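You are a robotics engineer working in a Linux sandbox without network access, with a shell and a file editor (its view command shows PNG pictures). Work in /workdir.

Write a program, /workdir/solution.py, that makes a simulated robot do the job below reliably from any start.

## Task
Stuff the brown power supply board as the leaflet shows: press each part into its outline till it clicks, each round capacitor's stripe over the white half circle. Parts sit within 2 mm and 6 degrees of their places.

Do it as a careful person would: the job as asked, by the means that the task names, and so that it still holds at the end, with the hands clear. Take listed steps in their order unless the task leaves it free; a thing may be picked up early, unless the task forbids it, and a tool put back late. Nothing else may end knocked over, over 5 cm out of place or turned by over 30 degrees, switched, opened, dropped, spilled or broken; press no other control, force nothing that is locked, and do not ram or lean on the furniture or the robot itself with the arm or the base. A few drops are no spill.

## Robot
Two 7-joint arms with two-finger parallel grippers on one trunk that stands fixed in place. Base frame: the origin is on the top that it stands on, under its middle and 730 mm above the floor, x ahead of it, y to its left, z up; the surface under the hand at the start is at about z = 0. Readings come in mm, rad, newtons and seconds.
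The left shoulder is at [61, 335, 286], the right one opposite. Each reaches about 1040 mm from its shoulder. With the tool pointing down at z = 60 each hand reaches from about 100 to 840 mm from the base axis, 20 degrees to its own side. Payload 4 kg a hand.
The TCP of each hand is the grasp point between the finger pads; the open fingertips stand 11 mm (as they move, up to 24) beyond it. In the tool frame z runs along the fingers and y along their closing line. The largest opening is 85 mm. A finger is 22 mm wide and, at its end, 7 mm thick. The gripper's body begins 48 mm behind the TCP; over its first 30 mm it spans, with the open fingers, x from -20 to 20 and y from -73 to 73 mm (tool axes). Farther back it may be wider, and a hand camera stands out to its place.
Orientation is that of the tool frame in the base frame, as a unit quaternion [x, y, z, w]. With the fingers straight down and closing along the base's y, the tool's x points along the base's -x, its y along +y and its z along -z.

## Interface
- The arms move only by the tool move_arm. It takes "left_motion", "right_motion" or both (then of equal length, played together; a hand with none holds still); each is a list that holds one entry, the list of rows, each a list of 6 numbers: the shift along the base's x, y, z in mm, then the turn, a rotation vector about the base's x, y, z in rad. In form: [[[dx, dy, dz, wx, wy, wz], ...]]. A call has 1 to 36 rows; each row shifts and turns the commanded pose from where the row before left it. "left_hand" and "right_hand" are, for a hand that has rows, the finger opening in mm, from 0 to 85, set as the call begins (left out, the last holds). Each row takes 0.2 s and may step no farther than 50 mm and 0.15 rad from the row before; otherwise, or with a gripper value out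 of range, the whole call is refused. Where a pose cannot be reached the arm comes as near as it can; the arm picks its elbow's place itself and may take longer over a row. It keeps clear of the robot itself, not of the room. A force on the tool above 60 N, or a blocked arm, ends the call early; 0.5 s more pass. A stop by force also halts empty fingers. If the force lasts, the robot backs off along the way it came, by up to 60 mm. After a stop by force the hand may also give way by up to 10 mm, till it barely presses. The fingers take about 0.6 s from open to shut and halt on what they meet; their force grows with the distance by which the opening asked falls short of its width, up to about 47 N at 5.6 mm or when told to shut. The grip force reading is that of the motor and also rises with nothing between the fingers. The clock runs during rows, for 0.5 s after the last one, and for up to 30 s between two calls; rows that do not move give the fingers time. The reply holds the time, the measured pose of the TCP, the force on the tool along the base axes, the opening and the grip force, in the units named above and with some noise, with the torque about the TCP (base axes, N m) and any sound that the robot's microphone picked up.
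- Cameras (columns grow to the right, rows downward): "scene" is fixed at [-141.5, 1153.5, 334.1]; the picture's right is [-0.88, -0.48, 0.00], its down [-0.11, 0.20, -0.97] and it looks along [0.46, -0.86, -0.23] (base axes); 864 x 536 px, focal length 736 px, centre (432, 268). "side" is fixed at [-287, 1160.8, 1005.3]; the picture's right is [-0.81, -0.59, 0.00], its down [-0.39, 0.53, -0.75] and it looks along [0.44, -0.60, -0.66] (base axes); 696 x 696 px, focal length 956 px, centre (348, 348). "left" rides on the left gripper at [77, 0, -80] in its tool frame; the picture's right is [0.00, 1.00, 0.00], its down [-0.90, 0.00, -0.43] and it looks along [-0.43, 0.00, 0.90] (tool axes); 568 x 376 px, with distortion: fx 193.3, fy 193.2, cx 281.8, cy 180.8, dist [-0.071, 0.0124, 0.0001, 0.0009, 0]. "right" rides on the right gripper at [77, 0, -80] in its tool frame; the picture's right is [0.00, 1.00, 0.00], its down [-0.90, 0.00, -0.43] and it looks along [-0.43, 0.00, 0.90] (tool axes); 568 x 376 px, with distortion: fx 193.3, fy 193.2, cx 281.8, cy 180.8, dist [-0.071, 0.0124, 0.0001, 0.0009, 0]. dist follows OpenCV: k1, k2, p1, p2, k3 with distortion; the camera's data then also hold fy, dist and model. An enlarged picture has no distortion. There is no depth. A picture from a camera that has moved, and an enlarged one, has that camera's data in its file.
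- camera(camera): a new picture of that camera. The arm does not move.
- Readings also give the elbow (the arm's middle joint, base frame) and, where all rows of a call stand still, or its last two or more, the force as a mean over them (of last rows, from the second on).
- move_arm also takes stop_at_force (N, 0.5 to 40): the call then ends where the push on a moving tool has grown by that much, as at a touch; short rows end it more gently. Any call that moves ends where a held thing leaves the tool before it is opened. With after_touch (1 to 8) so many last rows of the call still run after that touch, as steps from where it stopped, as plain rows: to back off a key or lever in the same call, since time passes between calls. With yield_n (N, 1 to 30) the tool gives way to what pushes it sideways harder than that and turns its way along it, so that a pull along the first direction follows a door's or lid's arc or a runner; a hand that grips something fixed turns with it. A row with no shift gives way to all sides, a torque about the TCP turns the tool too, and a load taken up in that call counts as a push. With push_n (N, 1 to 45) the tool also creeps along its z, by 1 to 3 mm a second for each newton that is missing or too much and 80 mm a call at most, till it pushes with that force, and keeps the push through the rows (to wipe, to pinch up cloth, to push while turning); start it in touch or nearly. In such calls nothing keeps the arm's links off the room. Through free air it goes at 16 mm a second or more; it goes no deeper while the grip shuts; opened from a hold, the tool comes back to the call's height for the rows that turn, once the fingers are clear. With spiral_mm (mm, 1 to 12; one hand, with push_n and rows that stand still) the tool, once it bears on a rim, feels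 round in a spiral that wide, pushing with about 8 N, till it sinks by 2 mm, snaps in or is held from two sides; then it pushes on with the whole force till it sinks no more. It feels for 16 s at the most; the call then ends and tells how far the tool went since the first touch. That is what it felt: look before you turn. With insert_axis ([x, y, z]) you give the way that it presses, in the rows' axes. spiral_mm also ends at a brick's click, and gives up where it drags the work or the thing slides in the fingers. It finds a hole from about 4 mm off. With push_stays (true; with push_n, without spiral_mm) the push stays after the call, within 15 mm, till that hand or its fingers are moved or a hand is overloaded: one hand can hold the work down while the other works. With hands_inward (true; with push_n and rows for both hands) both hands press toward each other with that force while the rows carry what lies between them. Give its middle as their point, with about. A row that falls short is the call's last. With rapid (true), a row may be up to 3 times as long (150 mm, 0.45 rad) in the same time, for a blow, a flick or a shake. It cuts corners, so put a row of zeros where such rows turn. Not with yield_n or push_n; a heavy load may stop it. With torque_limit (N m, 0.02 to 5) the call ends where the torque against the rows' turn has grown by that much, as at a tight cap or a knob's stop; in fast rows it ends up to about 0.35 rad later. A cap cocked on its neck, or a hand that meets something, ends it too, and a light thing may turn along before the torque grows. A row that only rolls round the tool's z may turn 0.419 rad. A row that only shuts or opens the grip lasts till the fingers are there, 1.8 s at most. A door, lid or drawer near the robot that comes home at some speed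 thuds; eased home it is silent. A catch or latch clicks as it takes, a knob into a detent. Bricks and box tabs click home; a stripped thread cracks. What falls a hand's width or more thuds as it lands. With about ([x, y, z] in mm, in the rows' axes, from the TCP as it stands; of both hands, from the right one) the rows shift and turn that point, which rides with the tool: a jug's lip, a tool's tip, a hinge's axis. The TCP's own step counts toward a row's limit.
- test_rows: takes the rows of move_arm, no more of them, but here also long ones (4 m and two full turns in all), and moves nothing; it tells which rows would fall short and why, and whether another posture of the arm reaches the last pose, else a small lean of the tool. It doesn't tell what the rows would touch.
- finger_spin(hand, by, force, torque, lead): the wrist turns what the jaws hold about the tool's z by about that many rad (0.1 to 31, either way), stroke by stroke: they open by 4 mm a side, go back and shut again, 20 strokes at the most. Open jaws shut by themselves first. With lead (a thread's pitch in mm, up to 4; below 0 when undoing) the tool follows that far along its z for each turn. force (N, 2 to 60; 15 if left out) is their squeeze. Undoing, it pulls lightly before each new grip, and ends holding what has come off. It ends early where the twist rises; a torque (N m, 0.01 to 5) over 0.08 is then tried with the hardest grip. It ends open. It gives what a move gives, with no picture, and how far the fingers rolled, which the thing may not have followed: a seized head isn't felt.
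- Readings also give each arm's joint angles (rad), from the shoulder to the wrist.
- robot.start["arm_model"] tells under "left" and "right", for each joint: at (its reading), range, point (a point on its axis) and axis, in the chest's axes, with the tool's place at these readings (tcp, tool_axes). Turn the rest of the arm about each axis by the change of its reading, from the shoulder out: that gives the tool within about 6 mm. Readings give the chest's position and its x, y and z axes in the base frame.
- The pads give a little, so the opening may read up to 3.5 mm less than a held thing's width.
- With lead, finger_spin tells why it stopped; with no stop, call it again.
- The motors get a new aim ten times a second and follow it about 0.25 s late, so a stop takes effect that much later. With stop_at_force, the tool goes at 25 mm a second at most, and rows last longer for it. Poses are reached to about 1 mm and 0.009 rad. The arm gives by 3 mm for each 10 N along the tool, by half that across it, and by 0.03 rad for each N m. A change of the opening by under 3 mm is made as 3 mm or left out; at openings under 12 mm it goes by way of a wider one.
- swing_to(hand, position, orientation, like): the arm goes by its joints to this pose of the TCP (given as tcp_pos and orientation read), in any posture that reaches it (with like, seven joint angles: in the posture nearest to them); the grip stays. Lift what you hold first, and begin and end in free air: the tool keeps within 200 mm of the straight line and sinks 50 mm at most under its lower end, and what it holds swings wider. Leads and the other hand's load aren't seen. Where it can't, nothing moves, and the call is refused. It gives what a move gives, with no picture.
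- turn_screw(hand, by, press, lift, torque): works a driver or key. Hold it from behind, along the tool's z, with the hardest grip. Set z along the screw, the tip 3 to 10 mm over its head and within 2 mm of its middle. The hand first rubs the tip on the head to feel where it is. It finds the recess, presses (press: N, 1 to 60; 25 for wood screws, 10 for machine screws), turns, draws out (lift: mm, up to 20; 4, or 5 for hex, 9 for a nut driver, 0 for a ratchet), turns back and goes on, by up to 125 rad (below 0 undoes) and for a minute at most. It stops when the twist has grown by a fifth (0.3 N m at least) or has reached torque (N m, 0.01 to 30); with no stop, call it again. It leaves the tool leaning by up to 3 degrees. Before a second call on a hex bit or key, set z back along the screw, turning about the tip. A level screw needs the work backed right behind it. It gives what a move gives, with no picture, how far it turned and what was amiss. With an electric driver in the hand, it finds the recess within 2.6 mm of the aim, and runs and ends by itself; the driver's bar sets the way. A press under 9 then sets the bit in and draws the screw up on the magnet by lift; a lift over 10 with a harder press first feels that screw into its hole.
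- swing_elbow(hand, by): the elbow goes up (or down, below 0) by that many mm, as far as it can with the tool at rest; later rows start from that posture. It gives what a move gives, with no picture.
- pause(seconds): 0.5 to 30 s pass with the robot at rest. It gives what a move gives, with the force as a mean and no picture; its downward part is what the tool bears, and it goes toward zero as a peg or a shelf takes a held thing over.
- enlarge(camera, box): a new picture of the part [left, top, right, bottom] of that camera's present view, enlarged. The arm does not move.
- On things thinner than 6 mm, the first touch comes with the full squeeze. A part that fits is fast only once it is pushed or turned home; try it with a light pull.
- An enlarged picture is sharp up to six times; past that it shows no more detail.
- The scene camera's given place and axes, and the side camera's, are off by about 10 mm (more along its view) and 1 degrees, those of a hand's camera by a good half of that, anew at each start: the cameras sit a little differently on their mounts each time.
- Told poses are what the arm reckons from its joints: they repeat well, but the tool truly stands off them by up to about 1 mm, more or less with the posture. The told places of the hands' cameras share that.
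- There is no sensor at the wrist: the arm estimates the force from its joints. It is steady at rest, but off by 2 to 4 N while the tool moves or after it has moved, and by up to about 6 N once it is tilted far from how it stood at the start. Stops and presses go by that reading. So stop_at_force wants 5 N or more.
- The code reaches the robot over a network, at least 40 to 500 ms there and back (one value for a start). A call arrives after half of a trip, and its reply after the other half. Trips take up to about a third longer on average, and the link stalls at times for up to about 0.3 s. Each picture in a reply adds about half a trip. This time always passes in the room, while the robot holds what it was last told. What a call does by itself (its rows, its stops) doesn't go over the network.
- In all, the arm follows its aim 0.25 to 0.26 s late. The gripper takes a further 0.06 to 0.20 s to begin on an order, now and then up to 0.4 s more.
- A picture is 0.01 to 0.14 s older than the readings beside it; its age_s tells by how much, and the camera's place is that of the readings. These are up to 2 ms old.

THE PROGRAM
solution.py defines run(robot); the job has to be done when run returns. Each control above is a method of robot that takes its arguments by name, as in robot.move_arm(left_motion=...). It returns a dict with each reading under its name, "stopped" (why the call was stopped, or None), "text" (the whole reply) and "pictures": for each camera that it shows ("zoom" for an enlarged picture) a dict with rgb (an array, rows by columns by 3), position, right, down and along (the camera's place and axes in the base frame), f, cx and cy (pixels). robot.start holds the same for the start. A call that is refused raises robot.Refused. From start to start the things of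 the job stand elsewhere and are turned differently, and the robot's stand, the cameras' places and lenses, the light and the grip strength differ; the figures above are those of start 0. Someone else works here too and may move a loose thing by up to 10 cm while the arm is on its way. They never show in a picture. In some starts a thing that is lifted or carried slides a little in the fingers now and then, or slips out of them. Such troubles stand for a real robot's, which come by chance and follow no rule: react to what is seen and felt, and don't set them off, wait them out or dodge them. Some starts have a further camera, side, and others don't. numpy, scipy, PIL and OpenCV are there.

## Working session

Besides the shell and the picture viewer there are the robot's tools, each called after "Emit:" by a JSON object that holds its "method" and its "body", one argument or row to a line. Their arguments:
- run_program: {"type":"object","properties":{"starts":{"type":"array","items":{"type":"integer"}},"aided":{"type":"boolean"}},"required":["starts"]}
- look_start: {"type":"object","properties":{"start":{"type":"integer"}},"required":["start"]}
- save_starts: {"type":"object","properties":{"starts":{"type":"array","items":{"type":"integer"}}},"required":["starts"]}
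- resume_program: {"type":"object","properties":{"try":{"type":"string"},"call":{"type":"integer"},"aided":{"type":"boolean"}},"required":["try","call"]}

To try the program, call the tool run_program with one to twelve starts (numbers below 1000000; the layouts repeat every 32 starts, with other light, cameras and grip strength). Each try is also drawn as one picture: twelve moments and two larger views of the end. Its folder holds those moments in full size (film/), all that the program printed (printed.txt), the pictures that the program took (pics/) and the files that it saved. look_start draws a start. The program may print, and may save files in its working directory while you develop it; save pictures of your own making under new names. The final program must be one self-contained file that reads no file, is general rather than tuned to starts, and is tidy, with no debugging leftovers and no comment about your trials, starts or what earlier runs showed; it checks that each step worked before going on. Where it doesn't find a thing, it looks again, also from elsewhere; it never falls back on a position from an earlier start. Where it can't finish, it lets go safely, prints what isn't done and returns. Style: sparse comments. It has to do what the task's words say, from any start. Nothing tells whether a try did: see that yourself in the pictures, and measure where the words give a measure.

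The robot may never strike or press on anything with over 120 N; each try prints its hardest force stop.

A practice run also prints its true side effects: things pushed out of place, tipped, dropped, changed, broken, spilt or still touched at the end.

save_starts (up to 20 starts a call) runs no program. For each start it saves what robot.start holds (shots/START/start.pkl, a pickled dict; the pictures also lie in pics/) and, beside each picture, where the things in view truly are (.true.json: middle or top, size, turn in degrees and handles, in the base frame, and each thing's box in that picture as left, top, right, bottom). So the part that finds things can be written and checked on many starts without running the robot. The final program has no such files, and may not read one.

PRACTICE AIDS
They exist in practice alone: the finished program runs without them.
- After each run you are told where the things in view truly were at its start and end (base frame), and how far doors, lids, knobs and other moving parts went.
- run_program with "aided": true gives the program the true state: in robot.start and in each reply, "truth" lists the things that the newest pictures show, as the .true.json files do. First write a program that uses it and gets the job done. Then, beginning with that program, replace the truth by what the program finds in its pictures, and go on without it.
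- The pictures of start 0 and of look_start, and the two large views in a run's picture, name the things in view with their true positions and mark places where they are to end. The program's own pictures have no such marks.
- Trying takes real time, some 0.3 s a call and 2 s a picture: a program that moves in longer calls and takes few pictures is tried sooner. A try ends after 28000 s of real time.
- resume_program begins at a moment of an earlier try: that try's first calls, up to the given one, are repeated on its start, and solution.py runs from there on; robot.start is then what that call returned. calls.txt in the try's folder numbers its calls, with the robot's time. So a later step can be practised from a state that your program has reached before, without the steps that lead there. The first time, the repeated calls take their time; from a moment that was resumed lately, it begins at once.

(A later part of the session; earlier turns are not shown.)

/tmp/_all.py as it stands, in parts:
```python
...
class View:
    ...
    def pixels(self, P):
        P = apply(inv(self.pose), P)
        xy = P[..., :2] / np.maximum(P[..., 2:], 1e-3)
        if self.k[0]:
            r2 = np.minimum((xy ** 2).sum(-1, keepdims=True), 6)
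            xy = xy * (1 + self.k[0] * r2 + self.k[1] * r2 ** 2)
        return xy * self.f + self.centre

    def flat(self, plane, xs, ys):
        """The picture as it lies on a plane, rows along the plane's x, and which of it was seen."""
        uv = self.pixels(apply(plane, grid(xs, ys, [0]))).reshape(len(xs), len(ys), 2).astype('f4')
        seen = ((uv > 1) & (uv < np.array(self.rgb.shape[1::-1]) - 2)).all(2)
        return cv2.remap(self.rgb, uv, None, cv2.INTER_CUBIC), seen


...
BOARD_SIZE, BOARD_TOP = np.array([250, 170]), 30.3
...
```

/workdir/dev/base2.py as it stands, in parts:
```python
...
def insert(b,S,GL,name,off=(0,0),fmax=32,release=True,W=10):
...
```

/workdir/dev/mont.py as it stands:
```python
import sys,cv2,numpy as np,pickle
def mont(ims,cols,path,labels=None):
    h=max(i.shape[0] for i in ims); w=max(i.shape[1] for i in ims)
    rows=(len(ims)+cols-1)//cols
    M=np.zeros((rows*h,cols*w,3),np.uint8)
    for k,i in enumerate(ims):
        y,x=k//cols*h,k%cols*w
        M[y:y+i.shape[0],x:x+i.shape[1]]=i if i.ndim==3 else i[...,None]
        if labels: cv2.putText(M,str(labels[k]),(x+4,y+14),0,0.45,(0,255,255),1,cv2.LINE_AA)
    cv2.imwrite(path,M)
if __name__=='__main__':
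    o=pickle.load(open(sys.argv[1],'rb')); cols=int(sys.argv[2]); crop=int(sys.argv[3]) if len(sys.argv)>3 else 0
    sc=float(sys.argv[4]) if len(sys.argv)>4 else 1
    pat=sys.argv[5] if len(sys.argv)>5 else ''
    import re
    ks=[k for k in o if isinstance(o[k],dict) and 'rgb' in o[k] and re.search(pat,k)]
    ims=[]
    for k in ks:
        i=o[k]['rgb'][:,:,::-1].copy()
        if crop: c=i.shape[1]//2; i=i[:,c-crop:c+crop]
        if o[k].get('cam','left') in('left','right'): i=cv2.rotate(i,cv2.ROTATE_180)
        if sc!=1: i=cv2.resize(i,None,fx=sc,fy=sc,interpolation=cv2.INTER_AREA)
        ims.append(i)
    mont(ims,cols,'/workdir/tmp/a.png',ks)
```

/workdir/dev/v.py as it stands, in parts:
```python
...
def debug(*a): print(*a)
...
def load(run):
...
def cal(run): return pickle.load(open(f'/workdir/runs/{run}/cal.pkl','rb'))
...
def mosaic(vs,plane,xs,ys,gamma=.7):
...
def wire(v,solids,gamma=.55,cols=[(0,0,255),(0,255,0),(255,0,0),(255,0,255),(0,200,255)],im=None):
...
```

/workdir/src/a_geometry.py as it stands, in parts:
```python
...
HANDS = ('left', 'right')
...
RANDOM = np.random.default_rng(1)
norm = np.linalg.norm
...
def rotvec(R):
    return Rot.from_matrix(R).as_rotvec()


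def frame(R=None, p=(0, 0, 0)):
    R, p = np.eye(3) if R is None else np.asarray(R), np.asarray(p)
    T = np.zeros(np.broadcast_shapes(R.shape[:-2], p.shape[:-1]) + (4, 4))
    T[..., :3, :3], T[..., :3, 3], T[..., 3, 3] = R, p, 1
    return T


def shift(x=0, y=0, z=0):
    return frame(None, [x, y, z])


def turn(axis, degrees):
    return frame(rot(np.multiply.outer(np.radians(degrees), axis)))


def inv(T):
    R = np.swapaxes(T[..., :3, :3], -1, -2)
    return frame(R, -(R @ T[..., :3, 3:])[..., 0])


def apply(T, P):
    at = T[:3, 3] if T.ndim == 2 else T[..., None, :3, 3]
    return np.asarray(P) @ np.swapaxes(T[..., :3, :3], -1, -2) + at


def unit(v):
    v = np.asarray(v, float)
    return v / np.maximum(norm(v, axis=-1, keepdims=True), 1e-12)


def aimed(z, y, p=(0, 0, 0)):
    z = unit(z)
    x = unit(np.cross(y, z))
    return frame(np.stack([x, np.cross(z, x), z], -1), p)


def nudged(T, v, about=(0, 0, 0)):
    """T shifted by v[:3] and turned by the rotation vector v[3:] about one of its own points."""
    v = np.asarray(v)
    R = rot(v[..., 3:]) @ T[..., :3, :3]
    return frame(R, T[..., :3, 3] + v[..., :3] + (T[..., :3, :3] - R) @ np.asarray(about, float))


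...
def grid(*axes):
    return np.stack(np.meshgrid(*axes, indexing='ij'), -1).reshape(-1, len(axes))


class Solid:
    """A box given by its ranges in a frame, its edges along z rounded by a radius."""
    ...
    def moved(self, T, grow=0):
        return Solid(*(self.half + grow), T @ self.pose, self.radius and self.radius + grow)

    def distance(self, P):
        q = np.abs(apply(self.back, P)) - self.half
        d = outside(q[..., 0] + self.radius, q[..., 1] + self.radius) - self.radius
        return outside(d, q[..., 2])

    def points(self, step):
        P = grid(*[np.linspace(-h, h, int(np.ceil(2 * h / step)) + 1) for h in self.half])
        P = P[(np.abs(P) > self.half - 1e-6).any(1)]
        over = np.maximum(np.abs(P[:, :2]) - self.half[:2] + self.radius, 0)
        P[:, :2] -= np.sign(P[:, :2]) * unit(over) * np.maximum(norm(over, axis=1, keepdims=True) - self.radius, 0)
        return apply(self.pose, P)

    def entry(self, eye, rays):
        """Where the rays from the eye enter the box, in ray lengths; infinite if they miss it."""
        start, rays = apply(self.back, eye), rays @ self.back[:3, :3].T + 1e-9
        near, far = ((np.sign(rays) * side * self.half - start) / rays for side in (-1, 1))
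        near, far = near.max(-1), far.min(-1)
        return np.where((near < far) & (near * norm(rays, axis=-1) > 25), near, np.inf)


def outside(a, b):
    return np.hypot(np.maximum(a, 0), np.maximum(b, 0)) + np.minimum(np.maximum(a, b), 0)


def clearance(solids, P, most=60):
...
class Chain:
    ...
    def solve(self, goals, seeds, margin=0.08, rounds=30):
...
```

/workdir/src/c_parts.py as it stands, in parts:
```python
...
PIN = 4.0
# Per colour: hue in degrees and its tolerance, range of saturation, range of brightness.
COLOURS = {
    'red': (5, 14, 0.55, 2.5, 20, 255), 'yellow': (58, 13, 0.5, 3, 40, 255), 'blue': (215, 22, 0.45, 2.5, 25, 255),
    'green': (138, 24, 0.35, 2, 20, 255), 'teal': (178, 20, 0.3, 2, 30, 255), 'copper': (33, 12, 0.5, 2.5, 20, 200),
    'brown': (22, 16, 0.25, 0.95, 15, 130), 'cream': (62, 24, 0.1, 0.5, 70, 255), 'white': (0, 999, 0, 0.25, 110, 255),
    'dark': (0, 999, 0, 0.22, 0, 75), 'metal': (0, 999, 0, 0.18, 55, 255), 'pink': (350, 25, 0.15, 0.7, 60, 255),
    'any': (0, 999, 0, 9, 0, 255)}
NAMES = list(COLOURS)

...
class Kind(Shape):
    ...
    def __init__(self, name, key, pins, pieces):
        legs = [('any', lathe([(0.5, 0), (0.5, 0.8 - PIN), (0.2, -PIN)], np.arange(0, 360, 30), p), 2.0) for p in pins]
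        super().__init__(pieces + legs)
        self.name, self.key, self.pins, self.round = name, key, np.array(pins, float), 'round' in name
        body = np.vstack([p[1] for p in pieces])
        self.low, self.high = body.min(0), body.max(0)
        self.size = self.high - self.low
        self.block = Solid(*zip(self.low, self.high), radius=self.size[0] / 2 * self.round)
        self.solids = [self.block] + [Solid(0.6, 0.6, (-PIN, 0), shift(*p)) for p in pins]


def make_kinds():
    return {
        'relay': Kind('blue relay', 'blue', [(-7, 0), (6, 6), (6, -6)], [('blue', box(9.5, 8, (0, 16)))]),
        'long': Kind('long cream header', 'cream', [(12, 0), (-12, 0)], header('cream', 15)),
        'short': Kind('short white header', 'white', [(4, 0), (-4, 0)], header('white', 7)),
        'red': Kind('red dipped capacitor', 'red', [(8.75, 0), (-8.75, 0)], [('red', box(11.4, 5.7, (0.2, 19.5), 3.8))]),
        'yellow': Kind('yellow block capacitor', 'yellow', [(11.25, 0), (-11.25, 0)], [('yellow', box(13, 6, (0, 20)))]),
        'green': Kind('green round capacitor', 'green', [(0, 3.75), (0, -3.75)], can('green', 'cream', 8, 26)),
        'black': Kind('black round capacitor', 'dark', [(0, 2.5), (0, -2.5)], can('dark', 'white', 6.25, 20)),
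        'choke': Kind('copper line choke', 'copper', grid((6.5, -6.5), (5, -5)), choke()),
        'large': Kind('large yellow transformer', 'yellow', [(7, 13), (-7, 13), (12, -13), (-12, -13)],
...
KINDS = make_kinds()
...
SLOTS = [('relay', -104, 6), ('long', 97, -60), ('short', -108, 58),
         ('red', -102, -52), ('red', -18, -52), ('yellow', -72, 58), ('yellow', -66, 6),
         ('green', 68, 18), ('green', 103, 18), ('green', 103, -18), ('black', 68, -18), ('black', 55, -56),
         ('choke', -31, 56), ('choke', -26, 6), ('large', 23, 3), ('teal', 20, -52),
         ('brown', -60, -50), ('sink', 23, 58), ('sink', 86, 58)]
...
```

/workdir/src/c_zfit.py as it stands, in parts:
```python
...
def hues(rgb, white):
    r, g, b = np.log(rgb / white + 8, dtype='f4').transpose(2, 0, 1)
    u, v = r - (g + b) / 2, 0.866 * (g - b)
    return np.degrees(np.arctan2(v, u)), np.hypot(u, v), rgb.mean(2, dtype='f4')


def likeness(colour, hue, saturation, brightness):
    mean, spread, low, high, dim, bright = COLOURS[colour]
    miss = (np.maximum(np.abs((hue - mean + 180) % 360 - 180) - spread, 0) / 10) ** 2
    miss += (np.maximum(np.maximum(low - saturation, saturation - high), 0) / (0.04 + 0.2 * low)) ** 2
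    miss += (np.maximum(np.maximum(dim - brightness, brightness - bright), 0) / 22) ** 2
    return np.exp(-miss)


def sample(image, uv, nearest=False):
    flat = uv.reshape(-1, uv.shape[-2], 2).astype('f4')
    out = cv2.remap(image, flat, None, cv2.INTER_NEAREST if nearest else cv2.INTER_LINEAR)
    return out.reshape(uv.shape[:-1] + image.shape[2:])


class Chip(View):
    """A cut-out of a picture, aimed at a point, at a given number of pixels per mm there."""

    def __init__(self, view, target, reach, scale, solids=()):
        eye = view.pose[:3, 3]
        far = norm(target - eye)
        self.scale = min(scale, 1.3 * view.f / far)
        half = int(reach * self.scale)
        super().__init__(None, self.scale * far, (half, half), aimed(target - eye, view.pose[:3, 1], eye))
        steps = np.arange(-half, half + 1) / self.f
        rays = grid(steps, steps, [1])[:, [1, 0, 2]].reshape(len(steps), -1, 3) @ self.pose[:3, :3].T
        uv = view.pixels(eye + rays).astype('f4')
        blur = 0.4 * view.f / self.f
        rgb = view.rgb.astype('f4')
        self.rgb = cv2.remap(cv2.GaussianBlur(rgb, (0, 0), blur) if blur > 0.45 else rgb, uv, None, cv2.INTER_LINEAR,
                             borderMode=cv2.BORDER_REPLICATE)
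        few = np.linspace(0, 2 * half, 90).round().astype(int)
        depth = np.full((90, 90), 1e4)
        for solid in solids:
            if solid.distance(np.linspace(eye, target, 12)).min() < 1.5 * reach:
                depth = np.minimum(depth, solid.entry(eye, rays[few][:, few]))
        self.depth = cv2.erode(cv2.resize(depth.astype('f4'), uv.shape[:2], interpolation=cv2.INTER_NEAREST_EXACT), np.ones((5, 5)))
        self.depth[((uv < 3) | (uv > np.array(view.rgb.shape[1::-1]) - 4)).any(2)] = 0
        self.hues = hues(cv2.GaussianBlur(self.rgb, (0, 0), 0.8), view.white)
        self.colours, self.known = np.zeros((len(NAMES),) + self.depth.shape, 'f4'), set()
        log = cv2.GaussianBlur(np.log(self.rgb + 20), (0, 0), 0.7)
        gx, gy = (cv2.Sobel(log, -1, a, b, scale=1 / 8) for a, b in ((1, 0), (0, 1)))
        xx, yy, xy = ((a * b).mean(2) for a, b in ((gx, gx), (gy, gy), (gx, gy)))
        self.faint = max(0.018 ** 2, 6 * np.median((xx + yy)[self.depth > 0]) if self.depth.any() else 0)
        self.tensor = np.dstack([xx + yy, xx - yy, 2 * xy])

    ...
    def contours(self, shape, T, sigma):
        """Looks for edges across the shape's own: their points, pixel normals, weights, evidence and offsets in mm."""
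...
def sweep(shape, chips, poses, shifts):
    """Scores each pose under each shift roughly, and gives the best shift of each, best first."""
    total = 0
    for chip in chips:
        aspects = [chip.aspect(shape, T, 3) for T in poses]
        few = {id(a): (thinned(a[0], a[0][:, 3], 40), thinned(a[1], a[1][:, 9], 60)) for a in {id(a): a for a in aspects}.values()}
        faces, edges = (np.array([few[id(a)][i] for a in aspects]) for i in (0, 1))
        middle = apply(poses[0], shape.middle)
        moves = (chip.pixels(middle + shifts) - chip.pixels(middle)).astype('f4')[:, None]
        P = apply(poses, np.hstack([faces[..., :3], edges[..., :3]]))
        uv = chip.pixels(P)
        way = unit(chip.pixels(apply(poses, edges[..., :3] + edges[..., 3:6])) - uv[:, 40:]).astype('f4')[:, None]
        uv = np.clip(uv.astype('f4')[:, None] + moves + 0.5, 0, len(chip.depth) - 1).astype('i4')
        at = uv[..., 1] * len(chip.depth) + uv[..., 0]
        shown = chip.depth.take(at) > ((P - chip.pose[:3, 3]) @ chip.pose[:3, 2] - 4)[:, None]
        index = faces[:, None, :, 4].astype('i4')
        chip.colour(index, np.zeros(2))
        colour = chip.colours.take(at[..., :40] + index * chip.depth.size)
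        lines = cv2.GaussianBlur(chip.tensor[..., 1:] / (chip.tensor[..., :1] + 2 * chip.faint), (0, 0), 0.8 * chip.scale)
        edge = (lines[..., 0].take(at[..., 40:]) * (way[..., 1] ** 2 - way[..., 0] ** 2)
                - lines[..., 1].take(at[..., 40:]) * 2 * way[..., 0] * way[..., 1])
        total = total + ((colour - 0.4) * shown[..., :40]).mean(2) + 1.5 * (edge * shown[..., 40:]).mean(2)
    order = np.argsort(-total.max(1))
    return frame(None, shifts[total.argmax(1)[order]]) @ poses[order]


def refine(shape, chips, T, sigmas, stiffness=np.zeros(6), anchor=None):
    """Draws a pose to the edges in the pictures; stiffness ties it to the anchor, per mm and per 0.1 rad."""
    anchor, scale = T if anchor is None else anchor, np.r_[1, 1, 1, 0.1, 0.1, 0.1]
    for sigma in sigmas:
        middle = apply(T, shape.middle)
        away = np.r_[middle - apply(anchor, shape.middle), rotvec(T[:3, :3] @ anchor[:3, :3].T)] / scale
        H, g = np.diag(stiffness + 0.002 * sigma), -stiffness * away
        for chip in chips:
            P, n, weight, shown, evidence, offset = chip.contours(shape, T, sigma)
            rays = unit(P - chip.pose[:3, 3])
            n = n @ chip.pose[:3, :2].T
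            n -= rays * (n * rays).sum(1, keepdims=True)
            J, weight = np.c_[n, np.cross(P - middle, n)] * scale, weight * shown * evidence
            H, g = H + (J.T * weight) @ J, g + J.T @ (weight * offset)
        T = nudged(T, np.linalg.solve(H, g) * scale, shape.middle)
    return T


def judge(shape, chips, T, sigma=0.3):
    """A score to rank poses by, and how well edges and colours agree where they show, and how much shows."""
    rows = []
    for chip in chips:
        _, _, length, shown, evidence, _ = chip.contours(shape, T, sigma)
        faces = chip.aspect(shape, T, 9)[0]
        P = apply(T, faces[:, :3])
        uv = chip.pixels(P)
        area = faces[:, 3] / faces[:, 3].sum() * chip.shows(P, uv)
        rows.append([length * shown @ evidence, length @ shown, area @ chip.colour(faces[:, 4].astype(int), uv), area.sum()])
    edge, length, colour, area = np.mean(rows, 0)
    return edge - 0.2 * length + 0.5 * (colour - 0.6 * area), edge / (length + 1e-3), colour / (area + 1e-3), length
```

```bash
cd /workdir && python3 - <<'E'
s=open('src/c_parts.py').read()
a=s.index('COLOURS = {'); b=s.index('NAMES =')
s=s[:a]+'''COLOURS = {
    'red': (4, 7, 0.5, 2.5, 20, 255), 'yellow': (52, 6, 0.55, 3, 40, 255), 'blue': (220, 14, 0.35, 2.5, 25, 255),
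    'green': (142, 14, 0.25, 2, 20, 255), 'teal': (181, 12, 0.28, 2, 25, 255), 'copper': (27, 8, 0.6, 2.5, 0, 120),
    'brown': (22, 9, 0.25, 0.8, 10, 100), 'cream': (51, 12, 0.14, 0.33, 55, 255), 'white': (0, 999, 0, 0.13, 85, 255),
    'dark': (0, 999, 0, 0.16, 0, 75), 'metal': (0, 999, 0, 0.12, 45, 255), 'pink': (350, 14, 0.17, 0.5, 60, 255),
    'any': (0, 999, 0, 9, 0, 255)}
'''+s[b:]
s=s.replace("""        self.solids = [self.block] + [Solid(0.6, 0.6, (-PIN, 0), shift(*p)) for p in pins]
""","""        self.solids = [self.block] + [Solid(0.6, 0.6, (-PIN, 0), shift(*p)) for p in pins]
        self.keyed = self.round or sorted(map(tuple, self.pins)) != sorted(map(tuple, -self.pins))
        if self.round:
            rolls = [90, -90, 0, 180, 45, -45, 135, -135]
        else:
            rolls = [0, 180, 90, -90] if self.keyed else [0, 90]
        rests = np.array([turn(X, 90) @ turn(Z, r) for r in rolls] + [turn(X, 180)] + [np.eye(4)] * (len(pins) > 2))
        self.rests = np.array([self.rested(T, (0, 0, 0)) for T in rests])

    def rested(self, T, place):
        \"\"\"A pose turned like T with the middle over a place and the lowest point on it.\"\"\"
        return shift(*(place - np.r_[apply(T, self.middle)[:2], apply(T, self.hull)[:, 2].min()])) @ T
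""")
open('src/c_parts.py','w').write(s)

s=open('src/c_zfit.py').read()
a=s.index('def refine('); b=s.index('def judge(')
s=s[:a]+'''def refine(shape, chips, T, sigmas, play=np.full(6, 50.0), anchor=None):
    """Draws a pose to the edges in the pictures, and each camera by its slack. Play, along the axes of the anchor,
    is how far the pose is expected to lie from it, in mm and degrees."""
    anchor, scale = T if anchor is None else anchor, np.r_[1, 1, 1, np.radians([5, 5, 5])]
    axes, count = anchor[:3, :3], len(chips)
    spread = np.r_[play / np.r_[1, 1, 1, 5, 5, 5], np.repeat([c.slack for c in chips], 3)]
    for chip in chips:
        chip.pose = chip.told
    for sigma in sigmas:
        middle = apply(T, shape.middle)
        away = np.array([middle - apply(anchor, shape.middle), rotvec(T[:3, :3] @ axes.T)]) @ axes
        away = np.r_[away.ravel() / scale, np.ravel([c.pose[:3, 3] - c.told[:3, 3] for c in chips])]
        stiffness = 0.005 * max(1, sigma / 0.3) ** 2 / spread ** 2
        H, g = np.diag(stiffness + 0.002 * sigma), -stiffness * away
        for i, chip in enumerate(chips):
            P, n, weight, shown, evidence, offset = chip.contours(shape, T, sigma)
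            rays = unit(P - chip.pose[:3, 3])
            n = n @ chip.pose[:3, :2].T
            n -= rays * (n * rays).sum(1, keepdims=True)
            J = np.c_[np.c_[n @ axes, np.cross(P - middle, n) @ axes] * scale, np.kron(np.arange(count) == i, -n)]
            weight = weight * shown * evidence
            H, g = H + (J.T * weight) @ J, g + J.T @ (weight * offset)
        step = np.linalg.solve(H, g)
        T = nudged(T, ((step[:6] * scale).reshape(2, 3) @ axes.T).ravel(), shape.middle)
        for chip, by in zip(chips, step[6:].reshape(-1, 3)):
            chip.pose = shift(*by) @ chip.pose
    return T


'''+s[b:]
s=s.replace("def __init__(self, view, target, reach, scale, solids=()):","def __init__(self, view, target, reach, scale, solids=(), slack=0.5):")
s=s.replace("""        steps = np.arange(-half, half + 1) / self.f
""","""        self.told, self.slack = self.pose, slack
        steps = np.arange(-half, half + 1) / self.f
""")
s=s.replace("""        depth = np.full((90, 90), 1e4)
        for solid in solids:
            if solid.distance(np.linspace(eye, target, 12)).min() < 1.5 * reach:
""","""        depth, sight = np.full((90, 90), 1e4), np.linspace(eye, target, 12)
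        for solid in view.solids + list(solids):
            if solid.distance(sight).min() < 1.5 * reach:
""")
s=s.replace("""    total = 0
    for chip in chips:
""","""    total = 0
    for chip in chips:
        chip.pose = chip.told
""")
open('src/c_zfit.py','w').write(s)
E
cat > src/f_bench.py <<'E'


# The bench and what lies on it

AREA = np.array([(-440, 580), (-340, 415)])
FIXTURE = [Solid(125, 85, (24, BOARD_TOP)), Solid(131, 91, (18, 24))]
FIXTURE += [Solid(10, y, (0, z), shift(x)) for x in (-100, 100) for y, z in [(86, 18), (106, 3)]]
FIXTURE += [Solid(4.5, 4.5, (0, 5.5), shift(x, y), 4.5) for x in (-100, 100) for y in (-97, 97)]
PAD_SIZE, PAD_TOP = np.array([266, 136]), 13.0
LEAFLET_SIZE, LEAFLET_LEAN, LEAFLET_FOOT = (420, 300), 31, 195
SURE = 0.2


class Part:
    def __init__(self, kind, pose, score):
        self.kind, self.pose, self.score = kind, pose, score
        self.middle = apply(pose, kind.middle)
        self.solids = [s.moved(pose) for s in kind.solids]

    def overlaps(self, other):
        return min(self.solids[0].distance(other.middle), other.solids[0].distance(self.middle)) < 2.5


def easel(foot, width, height):
    return [Solid(width / 2, (0, 30), (0, height), foot @ turn(X, -LEAFLET_LEAN)), Solid(width / 2, (0, LEAFLET_FOOT), (0, 2), foot),
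            Solid(width / 2 - 60, (100, LEAFLET_FOOT), (0, 160), foot)]


class Bench:
    """The fixed things round the board, the loose parts and the seated ones."""

    def __init__(self, board):
        self.board, self.plane = board, frame(board[:3, :3], np.r_[board[:2, 3], 0])
        self.table = Solid(3000, 3000, (-100, 0))
        self.fixture = [s.moved(shift(z=board[2, 3] - BOARD_TOP) @ self.plane) for s in FIXTURE]
        self.bounds = [Solid(3000, (AREA[1, 1] + 5, 900), (0, 2000), self.plane), Solid((AREA[0, 1], 3000), (-120, 900), (0, 170), self.plane)]
        self.bounds += easel(self.plane @ shift(AREA[0, 1] + 550, 185), 1000, LEAFLET_SIZE[1])
        self.leaflet = easel(self.plane @ shift(0, 150), 3000, LEAFLET_SIZE[1] + 20)
        self.pads, self.loose, self.seated = [], [], []

    def fixed(self):
        return self.fixture + self.pads + self.leaflet + self.bounds

    def solids(self, without=()):
        return self.fixed() + [s for p in self.loose + self.seated if p not in without for s in p.solids]

    def ground(self, P):
        """The height of the table, pad or board under some points."""
        tops = self.fixture + self.pads
        return 200 - np.min([s.entry(P * [1, 1, 0] + 200 * Z, -Z * np.ones_like(P)) for s in tops + [self.table]], 0)

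    def find_pads(self, views):
        xs, ys = (np.arange(*span, 1.5) for span in AREA)
        plane, votes = shift(z=PAD_TOP) @ self.plane, 0
        for view in views:
            image, seen = view.flat(plane, xs, ys)
            votes = votes + seen * (likeness('pink', *hues(image, view.white)) - 0.4)
        mask = cv2.morphologyEx((votes > 0).astype('u1'), cv2.MORPH_OPEN, np.ones((15, 15)))
        self.pads = []
        for contour in cv2.findContours(mask, cv2.RETR_EXTERNAL, cv2.CHAIN_APPROX_SIMPLE)[0]:
            corners = apply(plane, np.c_[cv2.boxPoints(cv2.minAreaRect(contour))[:, ::-1] * 1.5 + AREA[:, 0], np.zeros(4)])
            long, short = sorted(np.diff(corners[:3], axis=0), key=norm, reverse=True)
            if norm(short) > 80:
                pose, x, y = aimed(Z, long, corners.mean(0) * [1, 1, 0]), norm(short) / 2, norm(long) / 2
                self.pads += [Solid(x, y, (0, PAD_TOP), pose), Solid(x + 2.5, y + 2.5, (0, 6), pose)]
                debug('pad', apply(inv(self.plane), pose[:3, 3]), 2 * x, 2 * y, np.degrees(np.arccos(abs(unit(long)[0]))))

    def find_leaflet(self, views):
        """Places the leaflet behind the board where its outline is lighter inside than outside."""
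        (w, h), t = LEAFLET_SIZE, np.linspace(0.05, 0.95, 14)
        rims = []
        for d in (-3.5, 3.5):
            sides = [np.c_[np.full(14, x), t * h] for x in (-w / 2 - d, w / 2 + d)]
            ends = [np.c_[(t - 0.5) * w, np.full(14, z)] for z in (-d, h + d)]
            rims.append(apply(turn(X, -LEAFLET_LEAN), np.insert(np.vstack(sides + ends), 1, 0, 1)))
        images = [np.log(cv2.GaussianBlur(v.rgb.mean(2, dtype='f4'), (0, 0), 0.8) + 20) for v in views]
        foot = self.plane @ shift(90, 200)
        for x, y, yaw in [(np.arange(-90, 91, 6), np.arange(-60, 61, 6), np.arange(-12, 12.1, 2)), (np.arange(-6, 7),) * 2 + (np.arange(-2, 2.1, 0.5),)]:
            tries = grid(x, y, [0], [0], [0], np.radians(yaw))
            feet, total = nudged(foot, tries), 0
            for view, image in zip(views, images):
                inner, outer = (sample(image, view.pixels(apply(feet, rim))) for rim in rims)
                total = total + (np.clip(inner - outer, -0.25, 0.25) * (inner * outer > 0)).mean(1)
            foot = feet[np.argmax(total)]
        debug('leaflet', apply(inv(self.plane), foot[:3, 3]), np.degrees(rotvec(foot[:3, :3] @ self.plane[:3, :3].T))[2], total.max())
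        self.leaflet = easel(foot, w, h)

    def clues(self, view):
        """Places where a picture shows a part's colour, or anything at all: colour or 'any', strength and place."""
        eye, size = view.pose[:3, 3], np.array(view.rgb.shape[1::-1])
        way = view.pose[:3, :3] @ np.r_[(size / 2 - view.centre) / view.f, 1]
        shrink = max(1, view.f * abs(way[2]) / eye[2] / 1.3)
        image = cv2.resize(view.rgb, None, fx=1 / shrink, fy=1 / shrink, interpolation=cv2.INTER_AREA)
        uv = (np.dstack(np.indices(image.shape[:2])[::-1]) + 0.5) * shrink - 0.5
        rays = np.dstack([(uv - view.centre) / view.f, np.ones(uv.shape[:2])]) @ view.pose[:3, :3].T
        groups = [[self.table], self.fixture[:1], self.pads[::2], self.fixture[1:2] + self.pads[1::2], self.fixture[2:],
                  view.solids + self.leaflet + self.bounds + [p.solids[0] for p in self.seated]]
        depths = np.array([np.min([np.full(uv[::2, ::2].shape[:2], 1e4)] + [s.entry(eye, rays[::2, ::2]) for s in g], 0) for g in groups])
        what = cv2.resize(depths.argmin(0).astype('u1'), image.shape[1::-1], interpolation=cv2.INTER_NEAREST)
        P = eye + rays * (np.where(what == 1, BOARD_TOP, 0) + 10 - eye[2])[..., None] / np.minimum(rays[..., 2:], -1e-3)
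        local = apply(inv(self.plane), P)[..., :2]
        what[((local < AREA[:, 0]) | (local > AREA[:, 1])).any(2)] = 5

        def within(*kinds, margin=5):
            return cv2.erode(np.isin(what, kinds).astype('u1'), np.ones((margin, margin)))

        colours, log = hues(image, view.white), cv2.GaussianBlur(np.log(image.mean(2, dtype='f4') + 20), (0, 0), 0.7)
        edges = np.hypot(cv2.Sobel(log, -1, 1, 0), cv2.Sobel(log, -1, 0, 1)) / 8
        maps = {key: likeness(key, *colours) * within(0, 1, 2, 3, 4) for key in {k.key for k in KINDS.values()} - {'white', 'metal'}}
        maps['dark'] *= within(0, 1, 2, 4)
        maps['any'] = np.clip(edges / 0.02 - 0.8, 0, 1) * within(0, margin=7) + likeness('metal', *colours) * within(1, 2, margin=9)
        found = []
        for key, evidence in maps.items():
            evidence = cv2.GaussianBlur(evidence, (0, 0), 11 if key == 'any' else 7)
            evidence = evidence - cv2.blur(evidence, (71, 71))
            peaks = (evidence == cv2.dilate(evidence, np.ones((17, 17)))) & (evidence > 0.05)
            found += [(key, strength, place) for strength, place in zip(evidence[peaks], P[peaks])]
        return found

    def chips(self, views, kind, place, spread, scale, without=(), most=3):
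        """Cut-outs round a place from the pictures that show it best."""
        size, probes = np.array(views[0].rgb.shape[1::-1]), place + 0.7 * kind.reach * grid((-1, 1), (-1, 1), [0])
        shares = [(np.abs(v.pixels(probes) - size / 2) < size / 2).all(1).mean() for v in views]
        views = [views[i] for i in np.argsort(shares)[::-1][:most + 1] if shares[i] > 0.4]
        return [Chip(v, place, kind.reach + spread + 5, scale, self.solids(without)) for v in views]

    def fit(self, views, kind, place, spread=9, scale=2, without=(), leaning=False):
        """The poses near a place that the pictures support best, the best first."""
        chips = self.chips(views, kind, place, spread, scale, without)
        if not chips:
            return []
        place = np.r_[place[:2], self.ground(place)]
        steps = np.linspace(-spread, spread, 2 * int(spread / 2) + 1)
        yaws = turn(Z, np.arange(0, 360, 12))[:, None]
        poses, shifts = shift(*place) @ (yaws @ kind.rests).reshape(-1, 4, 4), grid(steps, steps, [0])
        seeds = sweep(kind, chips, poses, shifts)[:5]
        found = []
        for T in seeds:
            T = refine(kind, chips, T, (1.5, 1, 0.7, 0.5, 0.4), np.array([9, 9, 9, 12, 12, 12]))
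            found.append(Part(kind, T, judge(kind, chips, T, 0.4)[0]))
        return sorted(found, key=lambda p: -p.score)

    def search(self, views):
        """Adds to the loose parts those that are missing and show in the pictures."""
        clues = sorted((c for view in views for c in self.clues(view)), key=lambda c: -c[1])
        found = []
        for key in ('large', 'teal', 'relay', 'green', 'red', 'yellow', 'brown', 'choke', 'long', 'sink', 'black', 'short'):
            kind, tried = KINDS[key], []
            for colour, strength, place in clues:
                known = self.loose + self.seated + [p for p in found if p.score > 1.5 * SURE]
                if len(tried) > 7 or sum(p.kind is kind for p in known) >= NEEDED[key]:
                    break
                if colour != {'white': 'any', 'metal': 'any'}.get(kind.key, kind.key):
                    continue
                if clearance([p.solids[0] for p in known], place) < 4 or any(norm(place - P) < 12 for P in tried):
                    continue
                tried.append(place)
                found += self.fit(views, kind, place)[:1]
                debug('try', key, place, round(strength, 2), round(found[-1].score, 2))
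        for part in sorted(found, key=lambda p: -p.score):
            known = self.loose + self.seated
            wanted = sum(p.kind is part.kind for p in known) < NEEDED[part.kind.label]
            if wanted and part.score > SURE / 2 and not any(part.overlaps(p) for p in known):
                self.loose.append(part)
E
python3 - <<'E'
s=open('/workdir/src/c_parts.py').read()
s+="NEEDED = {key: sum(slot[0] == key for slot in SLOTS) for key in KINDS}\nfor _k, _v in KINDS.items(): _v.label = _k\n"
open('/workdir/src/c_parts.py','w').write(s)
s=open('/workdir/src/a_geometry.py').read()
s=s.replace("""        start, rays = apply(self.back, eye), rays""","""        start, rays = apply(self.back, eye), rays""")
open('/workdir/src/a_geometry.py','w').write(s)
E
cat >> dev/v.py <<'E'
def whiten(vs):
    for h in HANDS:
        mine=[v for v in vs if v.hand==h]
        px=np.vstack([cv2.blur(v.rgb,(5,5))[::8,::8] for v in mine]); hu,sa,br=hues(px,np.ones(3)); w=np.median(px[(sa<0.2)&(br>70)&(br<235)],0)
        for v in mine: v.white=w/w.mean()
def surveyed(s,run='017'):
    r='%s_start%d'%(run,s); vs=[v for v in load(r) if v.tag.startswith('survey')]; whiten(vs)
    b=Bench(cal(r)['board']); tiles=[v for v in vs if v.f>300]
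    b.find_pads(tiles); b.find_leaflet([v for v in vs if v.f<300]); return b,tiles,vs
E
cat > /tmp/t.py <<'E'
exec(open('dev/v.py').read())
ims=[]
for s in (0,1,2,3,4,5,11,12):
    t=time.time(); b,tiles,vs=surveyed(s); print(s,time.time()-t)
    if s in (0,2,3,5): ims+=[cv2.resize(wire(v,b.leaflet[:2]+b.bounds[2:4]),None,fx=1,fy=1) for v in [v for v in vs if v.f<300][4:7]]
mont(ims,3,'tmp/a.png')
E
python3 /tmp/t.py
```

```text
pad [378.25  33.5   -0.96] 136.5 267.0 0.057152300782928094
pad [-224.    33.5    0.6] 138.00000000000003 267.0 0.05715230078930518
leaflet [110.   204.02  -0.05] -0.5000000000000001 0.5591997
0 2.2699828147888184
pad [377.5   34.25  -0.07] 138.00000000000003 268.50000000000006 0.04375445577474777
pad [-224.75   33.5     0.01] 136.50000000000009 267.00000000000006 0.043754455783077545
leaflet [100.   201.01  -0.  ] 2.5 0.64331114
1 2.2416164875030518
pad [378.25  32.75  -0.7 ] 136.50000000000006 268.50000000000006 0.036255704944147205
pad [-224.     33.5     0.39] 138.00000000000003 267.00000000000006 0.036255704944147205
leaflet [ 93. 194.  -0.] 0.0 0.59127766
2 2.169422149658203
pad [377.5   33.5    0.57] 137.99999999999997 266.99999999999994 0.00948175697336617
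pad [-224.75   34.25   -0.33] 136.5 268.5 0.009481757011804691
leaflet [ 29.   199.99  -0.09] 4.500000000000001 0.2468557
3 2.200052261352539
pad [377.5   34.25  -0.34] 138.0 268.49999999999994 0.09676506023942842
pad [-224.     34.25    0.18] 138.00000000000006 268.5 0.09676506023942842
leaflet [119.02 187.05  -0.02] -0.9999999999999998 0.26407596
4 2.134870767593384
pad [377.5   32.75   0.58] 138.00000000000003 268.5 0.0768682586048255
pad [-224.75   33.5    -0.33] 136.5 267.0 0.0768682586048255
leaflet [ 86.01 204.01  -0.01] 1.5 0.46881258
5 2.193681478500366
pad [378.25  32.75  -0.05] 136.50000000000003 268.5 0.1176197754122946
pad [-224.75   34.25   -0.07] 136.49998474121102 268.49993896484426 0.11762079015756546
leaflet [ 63.98 174.02   0.05] 2.0 0.6706629
11 2.1498055458068848
pad [378.25  33.5   -0.57] 136.5 266.9999389648438 0.06794014708357499
pad [-223.25   33.5     0.4 ] 136.5 267.00000000000006 0.06794014708357499
leaflet [ 77.   200.     0.02] 3.0000000000000013 0.584376
12 2.164318561553955
```

View /workdir/tmp/a.png

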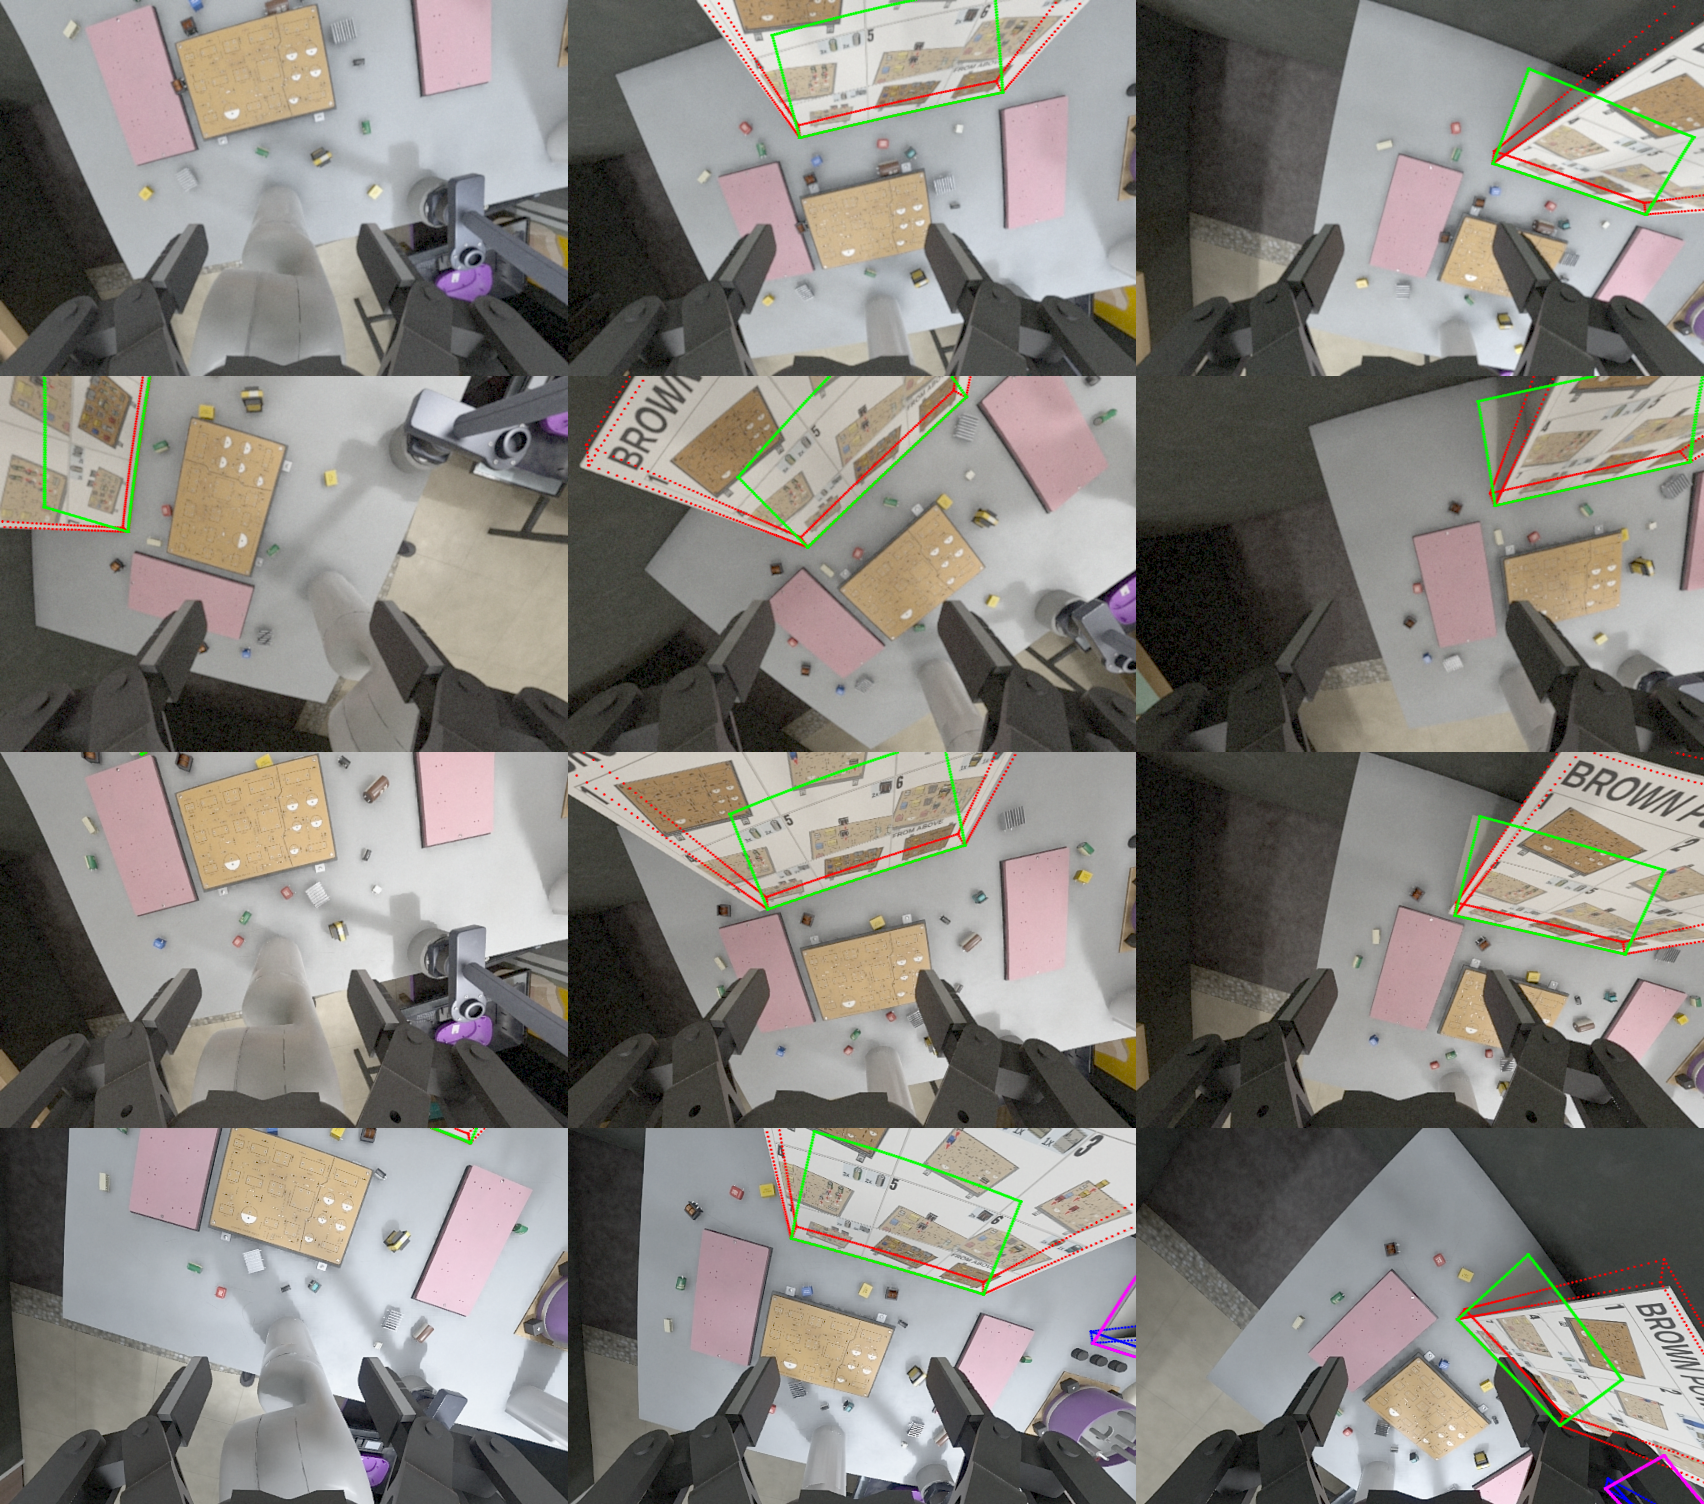

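```bash
cd /workdir && python3 - <<'E'
s=open('src/f_bench.py').read()
a=s.index('    def find_leaflet'); b=s.index('    def clues')
s=s[:a]+'''    def find_leaflet(self, views):
        """Places the leaflet behind the board where its outline is lighter inside than outside."""
        t = np.linspace(0.05, 0.95, 12)
        outline = np.vstack([grid([-1, 1], t), grid(2 * t - 1, [0, 1])])
        outward = np.vstack([grid([-1, 1], 0 * t), grid(0 * t, [-1, 1])])
        images = [np.log(cv2.GaussianBlur(v.rgb.mean(2, dtype='f4'), (0, 0), 0.8) + 20) for v in views]
        # Place, turn and lean; width and height.
        tries = RANDOM.uniform([0, 160, -8, 24, 360, 260], [180, 230, 8, 38, 500, 360], (3000, 6))
        for band in (16, 12, 10, 8, 6, 5, 4, 3.5, 3.5):
            feet = self.plane @ frame(None, tries[:, :3] * [1, 1, 0]) @ turn(Z, tries[:, 2])
            sheet = outline * tries[:, None, 4:] * [0.5, 1]
            rims = [apply(feet @ turn(X, -tries[:, 3]), np.insert(sheet + d * outward, 1, 0, 2)) for d in (-band, band)]
            total = 0
            for view, image in zip(views, images):
                inner, outer = (sample(image, view.pixels(rim)) for rim in rims)
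                total = total + (np.clip(inner - outer, -0.25, 0.25) * (inner * outer > 0)).mean(1)
            order = np.argsort(-total)[:60]
            self.leaflet = easel(feet[order[0]], *tries[order[0], 3:])
            last = tries[order[0]]
            tries = RANDOM.multivariate_normal(tries[order].mean(0), 1.5 * np.cov(tries[order].T), 1200)
        debug('leaflet', last, total.max())

'''+s[b:]
s=s.replace("LEAFLET_SIZE, LEAFLET_LEAN, LEAFLET_FOOT = (420, 300), 31, 195\n","")
a=s.index('def easel'); b=s.index('class Bench')
s=s[:a]+'''def easel(foot, lean, width, height):
    return [Solid(width / 2, (0, 20), (0, height), foot @ turn(X, -lean)), Solid(width / 2, (0, 0.66 * height), (0, 2), foot),
            Solid(width / 2 - 70, (0.35 * height, 0.66 * height), (0, 0.55 * height), foot)]


'''+s[b:]
s=s.replace("easel(self.plane @ shift(AREA[0, 1] + 550, 185), 1000, LEAFLET_SIZE[1])","easel(self.plane @ shift(AREA[0, 1] + 540, 185), 30, 1000, 340)")
s=s.replace("easel(self.plane @ shift(0, 150), 3000, LEAFLET_SIZE[1] + 20)","easel(self.plane @ shift(0, 150), 30, 3000, 350)")
s=s.replace("frame(board[:3, :3], np.r_[board[:2, 3], 0])","aimed(Z, board[:3, 1], np.r_[board[:2, 3], 0])")
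s=s.replace("PAD_SIZE, PAD_TOP = np.array([266, 136]), 13.0","PAD_TOP = 13.0")
open('src/f_bench.py','w').write(s)
E
cat > /tmp/t.py <<'E'
exec(open('dev/v.py').read())
ims=[]
_d=debug
def debug(*a):
    if a[0]!='pad': print(*a)
for s in (0,1,2,3,4,5,11,12):
    t=time.time(); b,tiles,vs=surveyed(s)
    L=b.leaflet[0]; P=L.pose@shift(0,-10,0); P=aimed(-P[:3,1],-P[:3,0],P[:3,3])
    ims.append(mosaic(vs,P,np.arange(-180,180,.9),np.arange(-255,255,.9)))
mont(ims,3,'tmp/a.png')
E
python3 /tmp/t.py
```

```text
leaflet [109.52 204.6   -1.14  28.51 422.11 100.6 ] 0.8364644
leaflet [ 99.78 200.43   2.09  28.69 421.23 101.79] 0.9187835
leaflet [ 92.59 193.39   0.43  31.75 421.14  92.26] 0.7816883
leaflet [143.73 208.64   3.38  29.11 157.59  86.25] 0.8749039
leaflet [140.6  186.19  -1.16  28.49 169.58 103.95] 0.82119346
leaflet [ 85.61 204.2    1.48  28.11 421.03 172.38] 0.6683937
leaflet [ 63.12 174.64   2.12  29.52 425.97 170.36] 0.85593885
leaflet [ 78.33 199.7    2.74  28.9  421.69  99.06] 0.94121134
```

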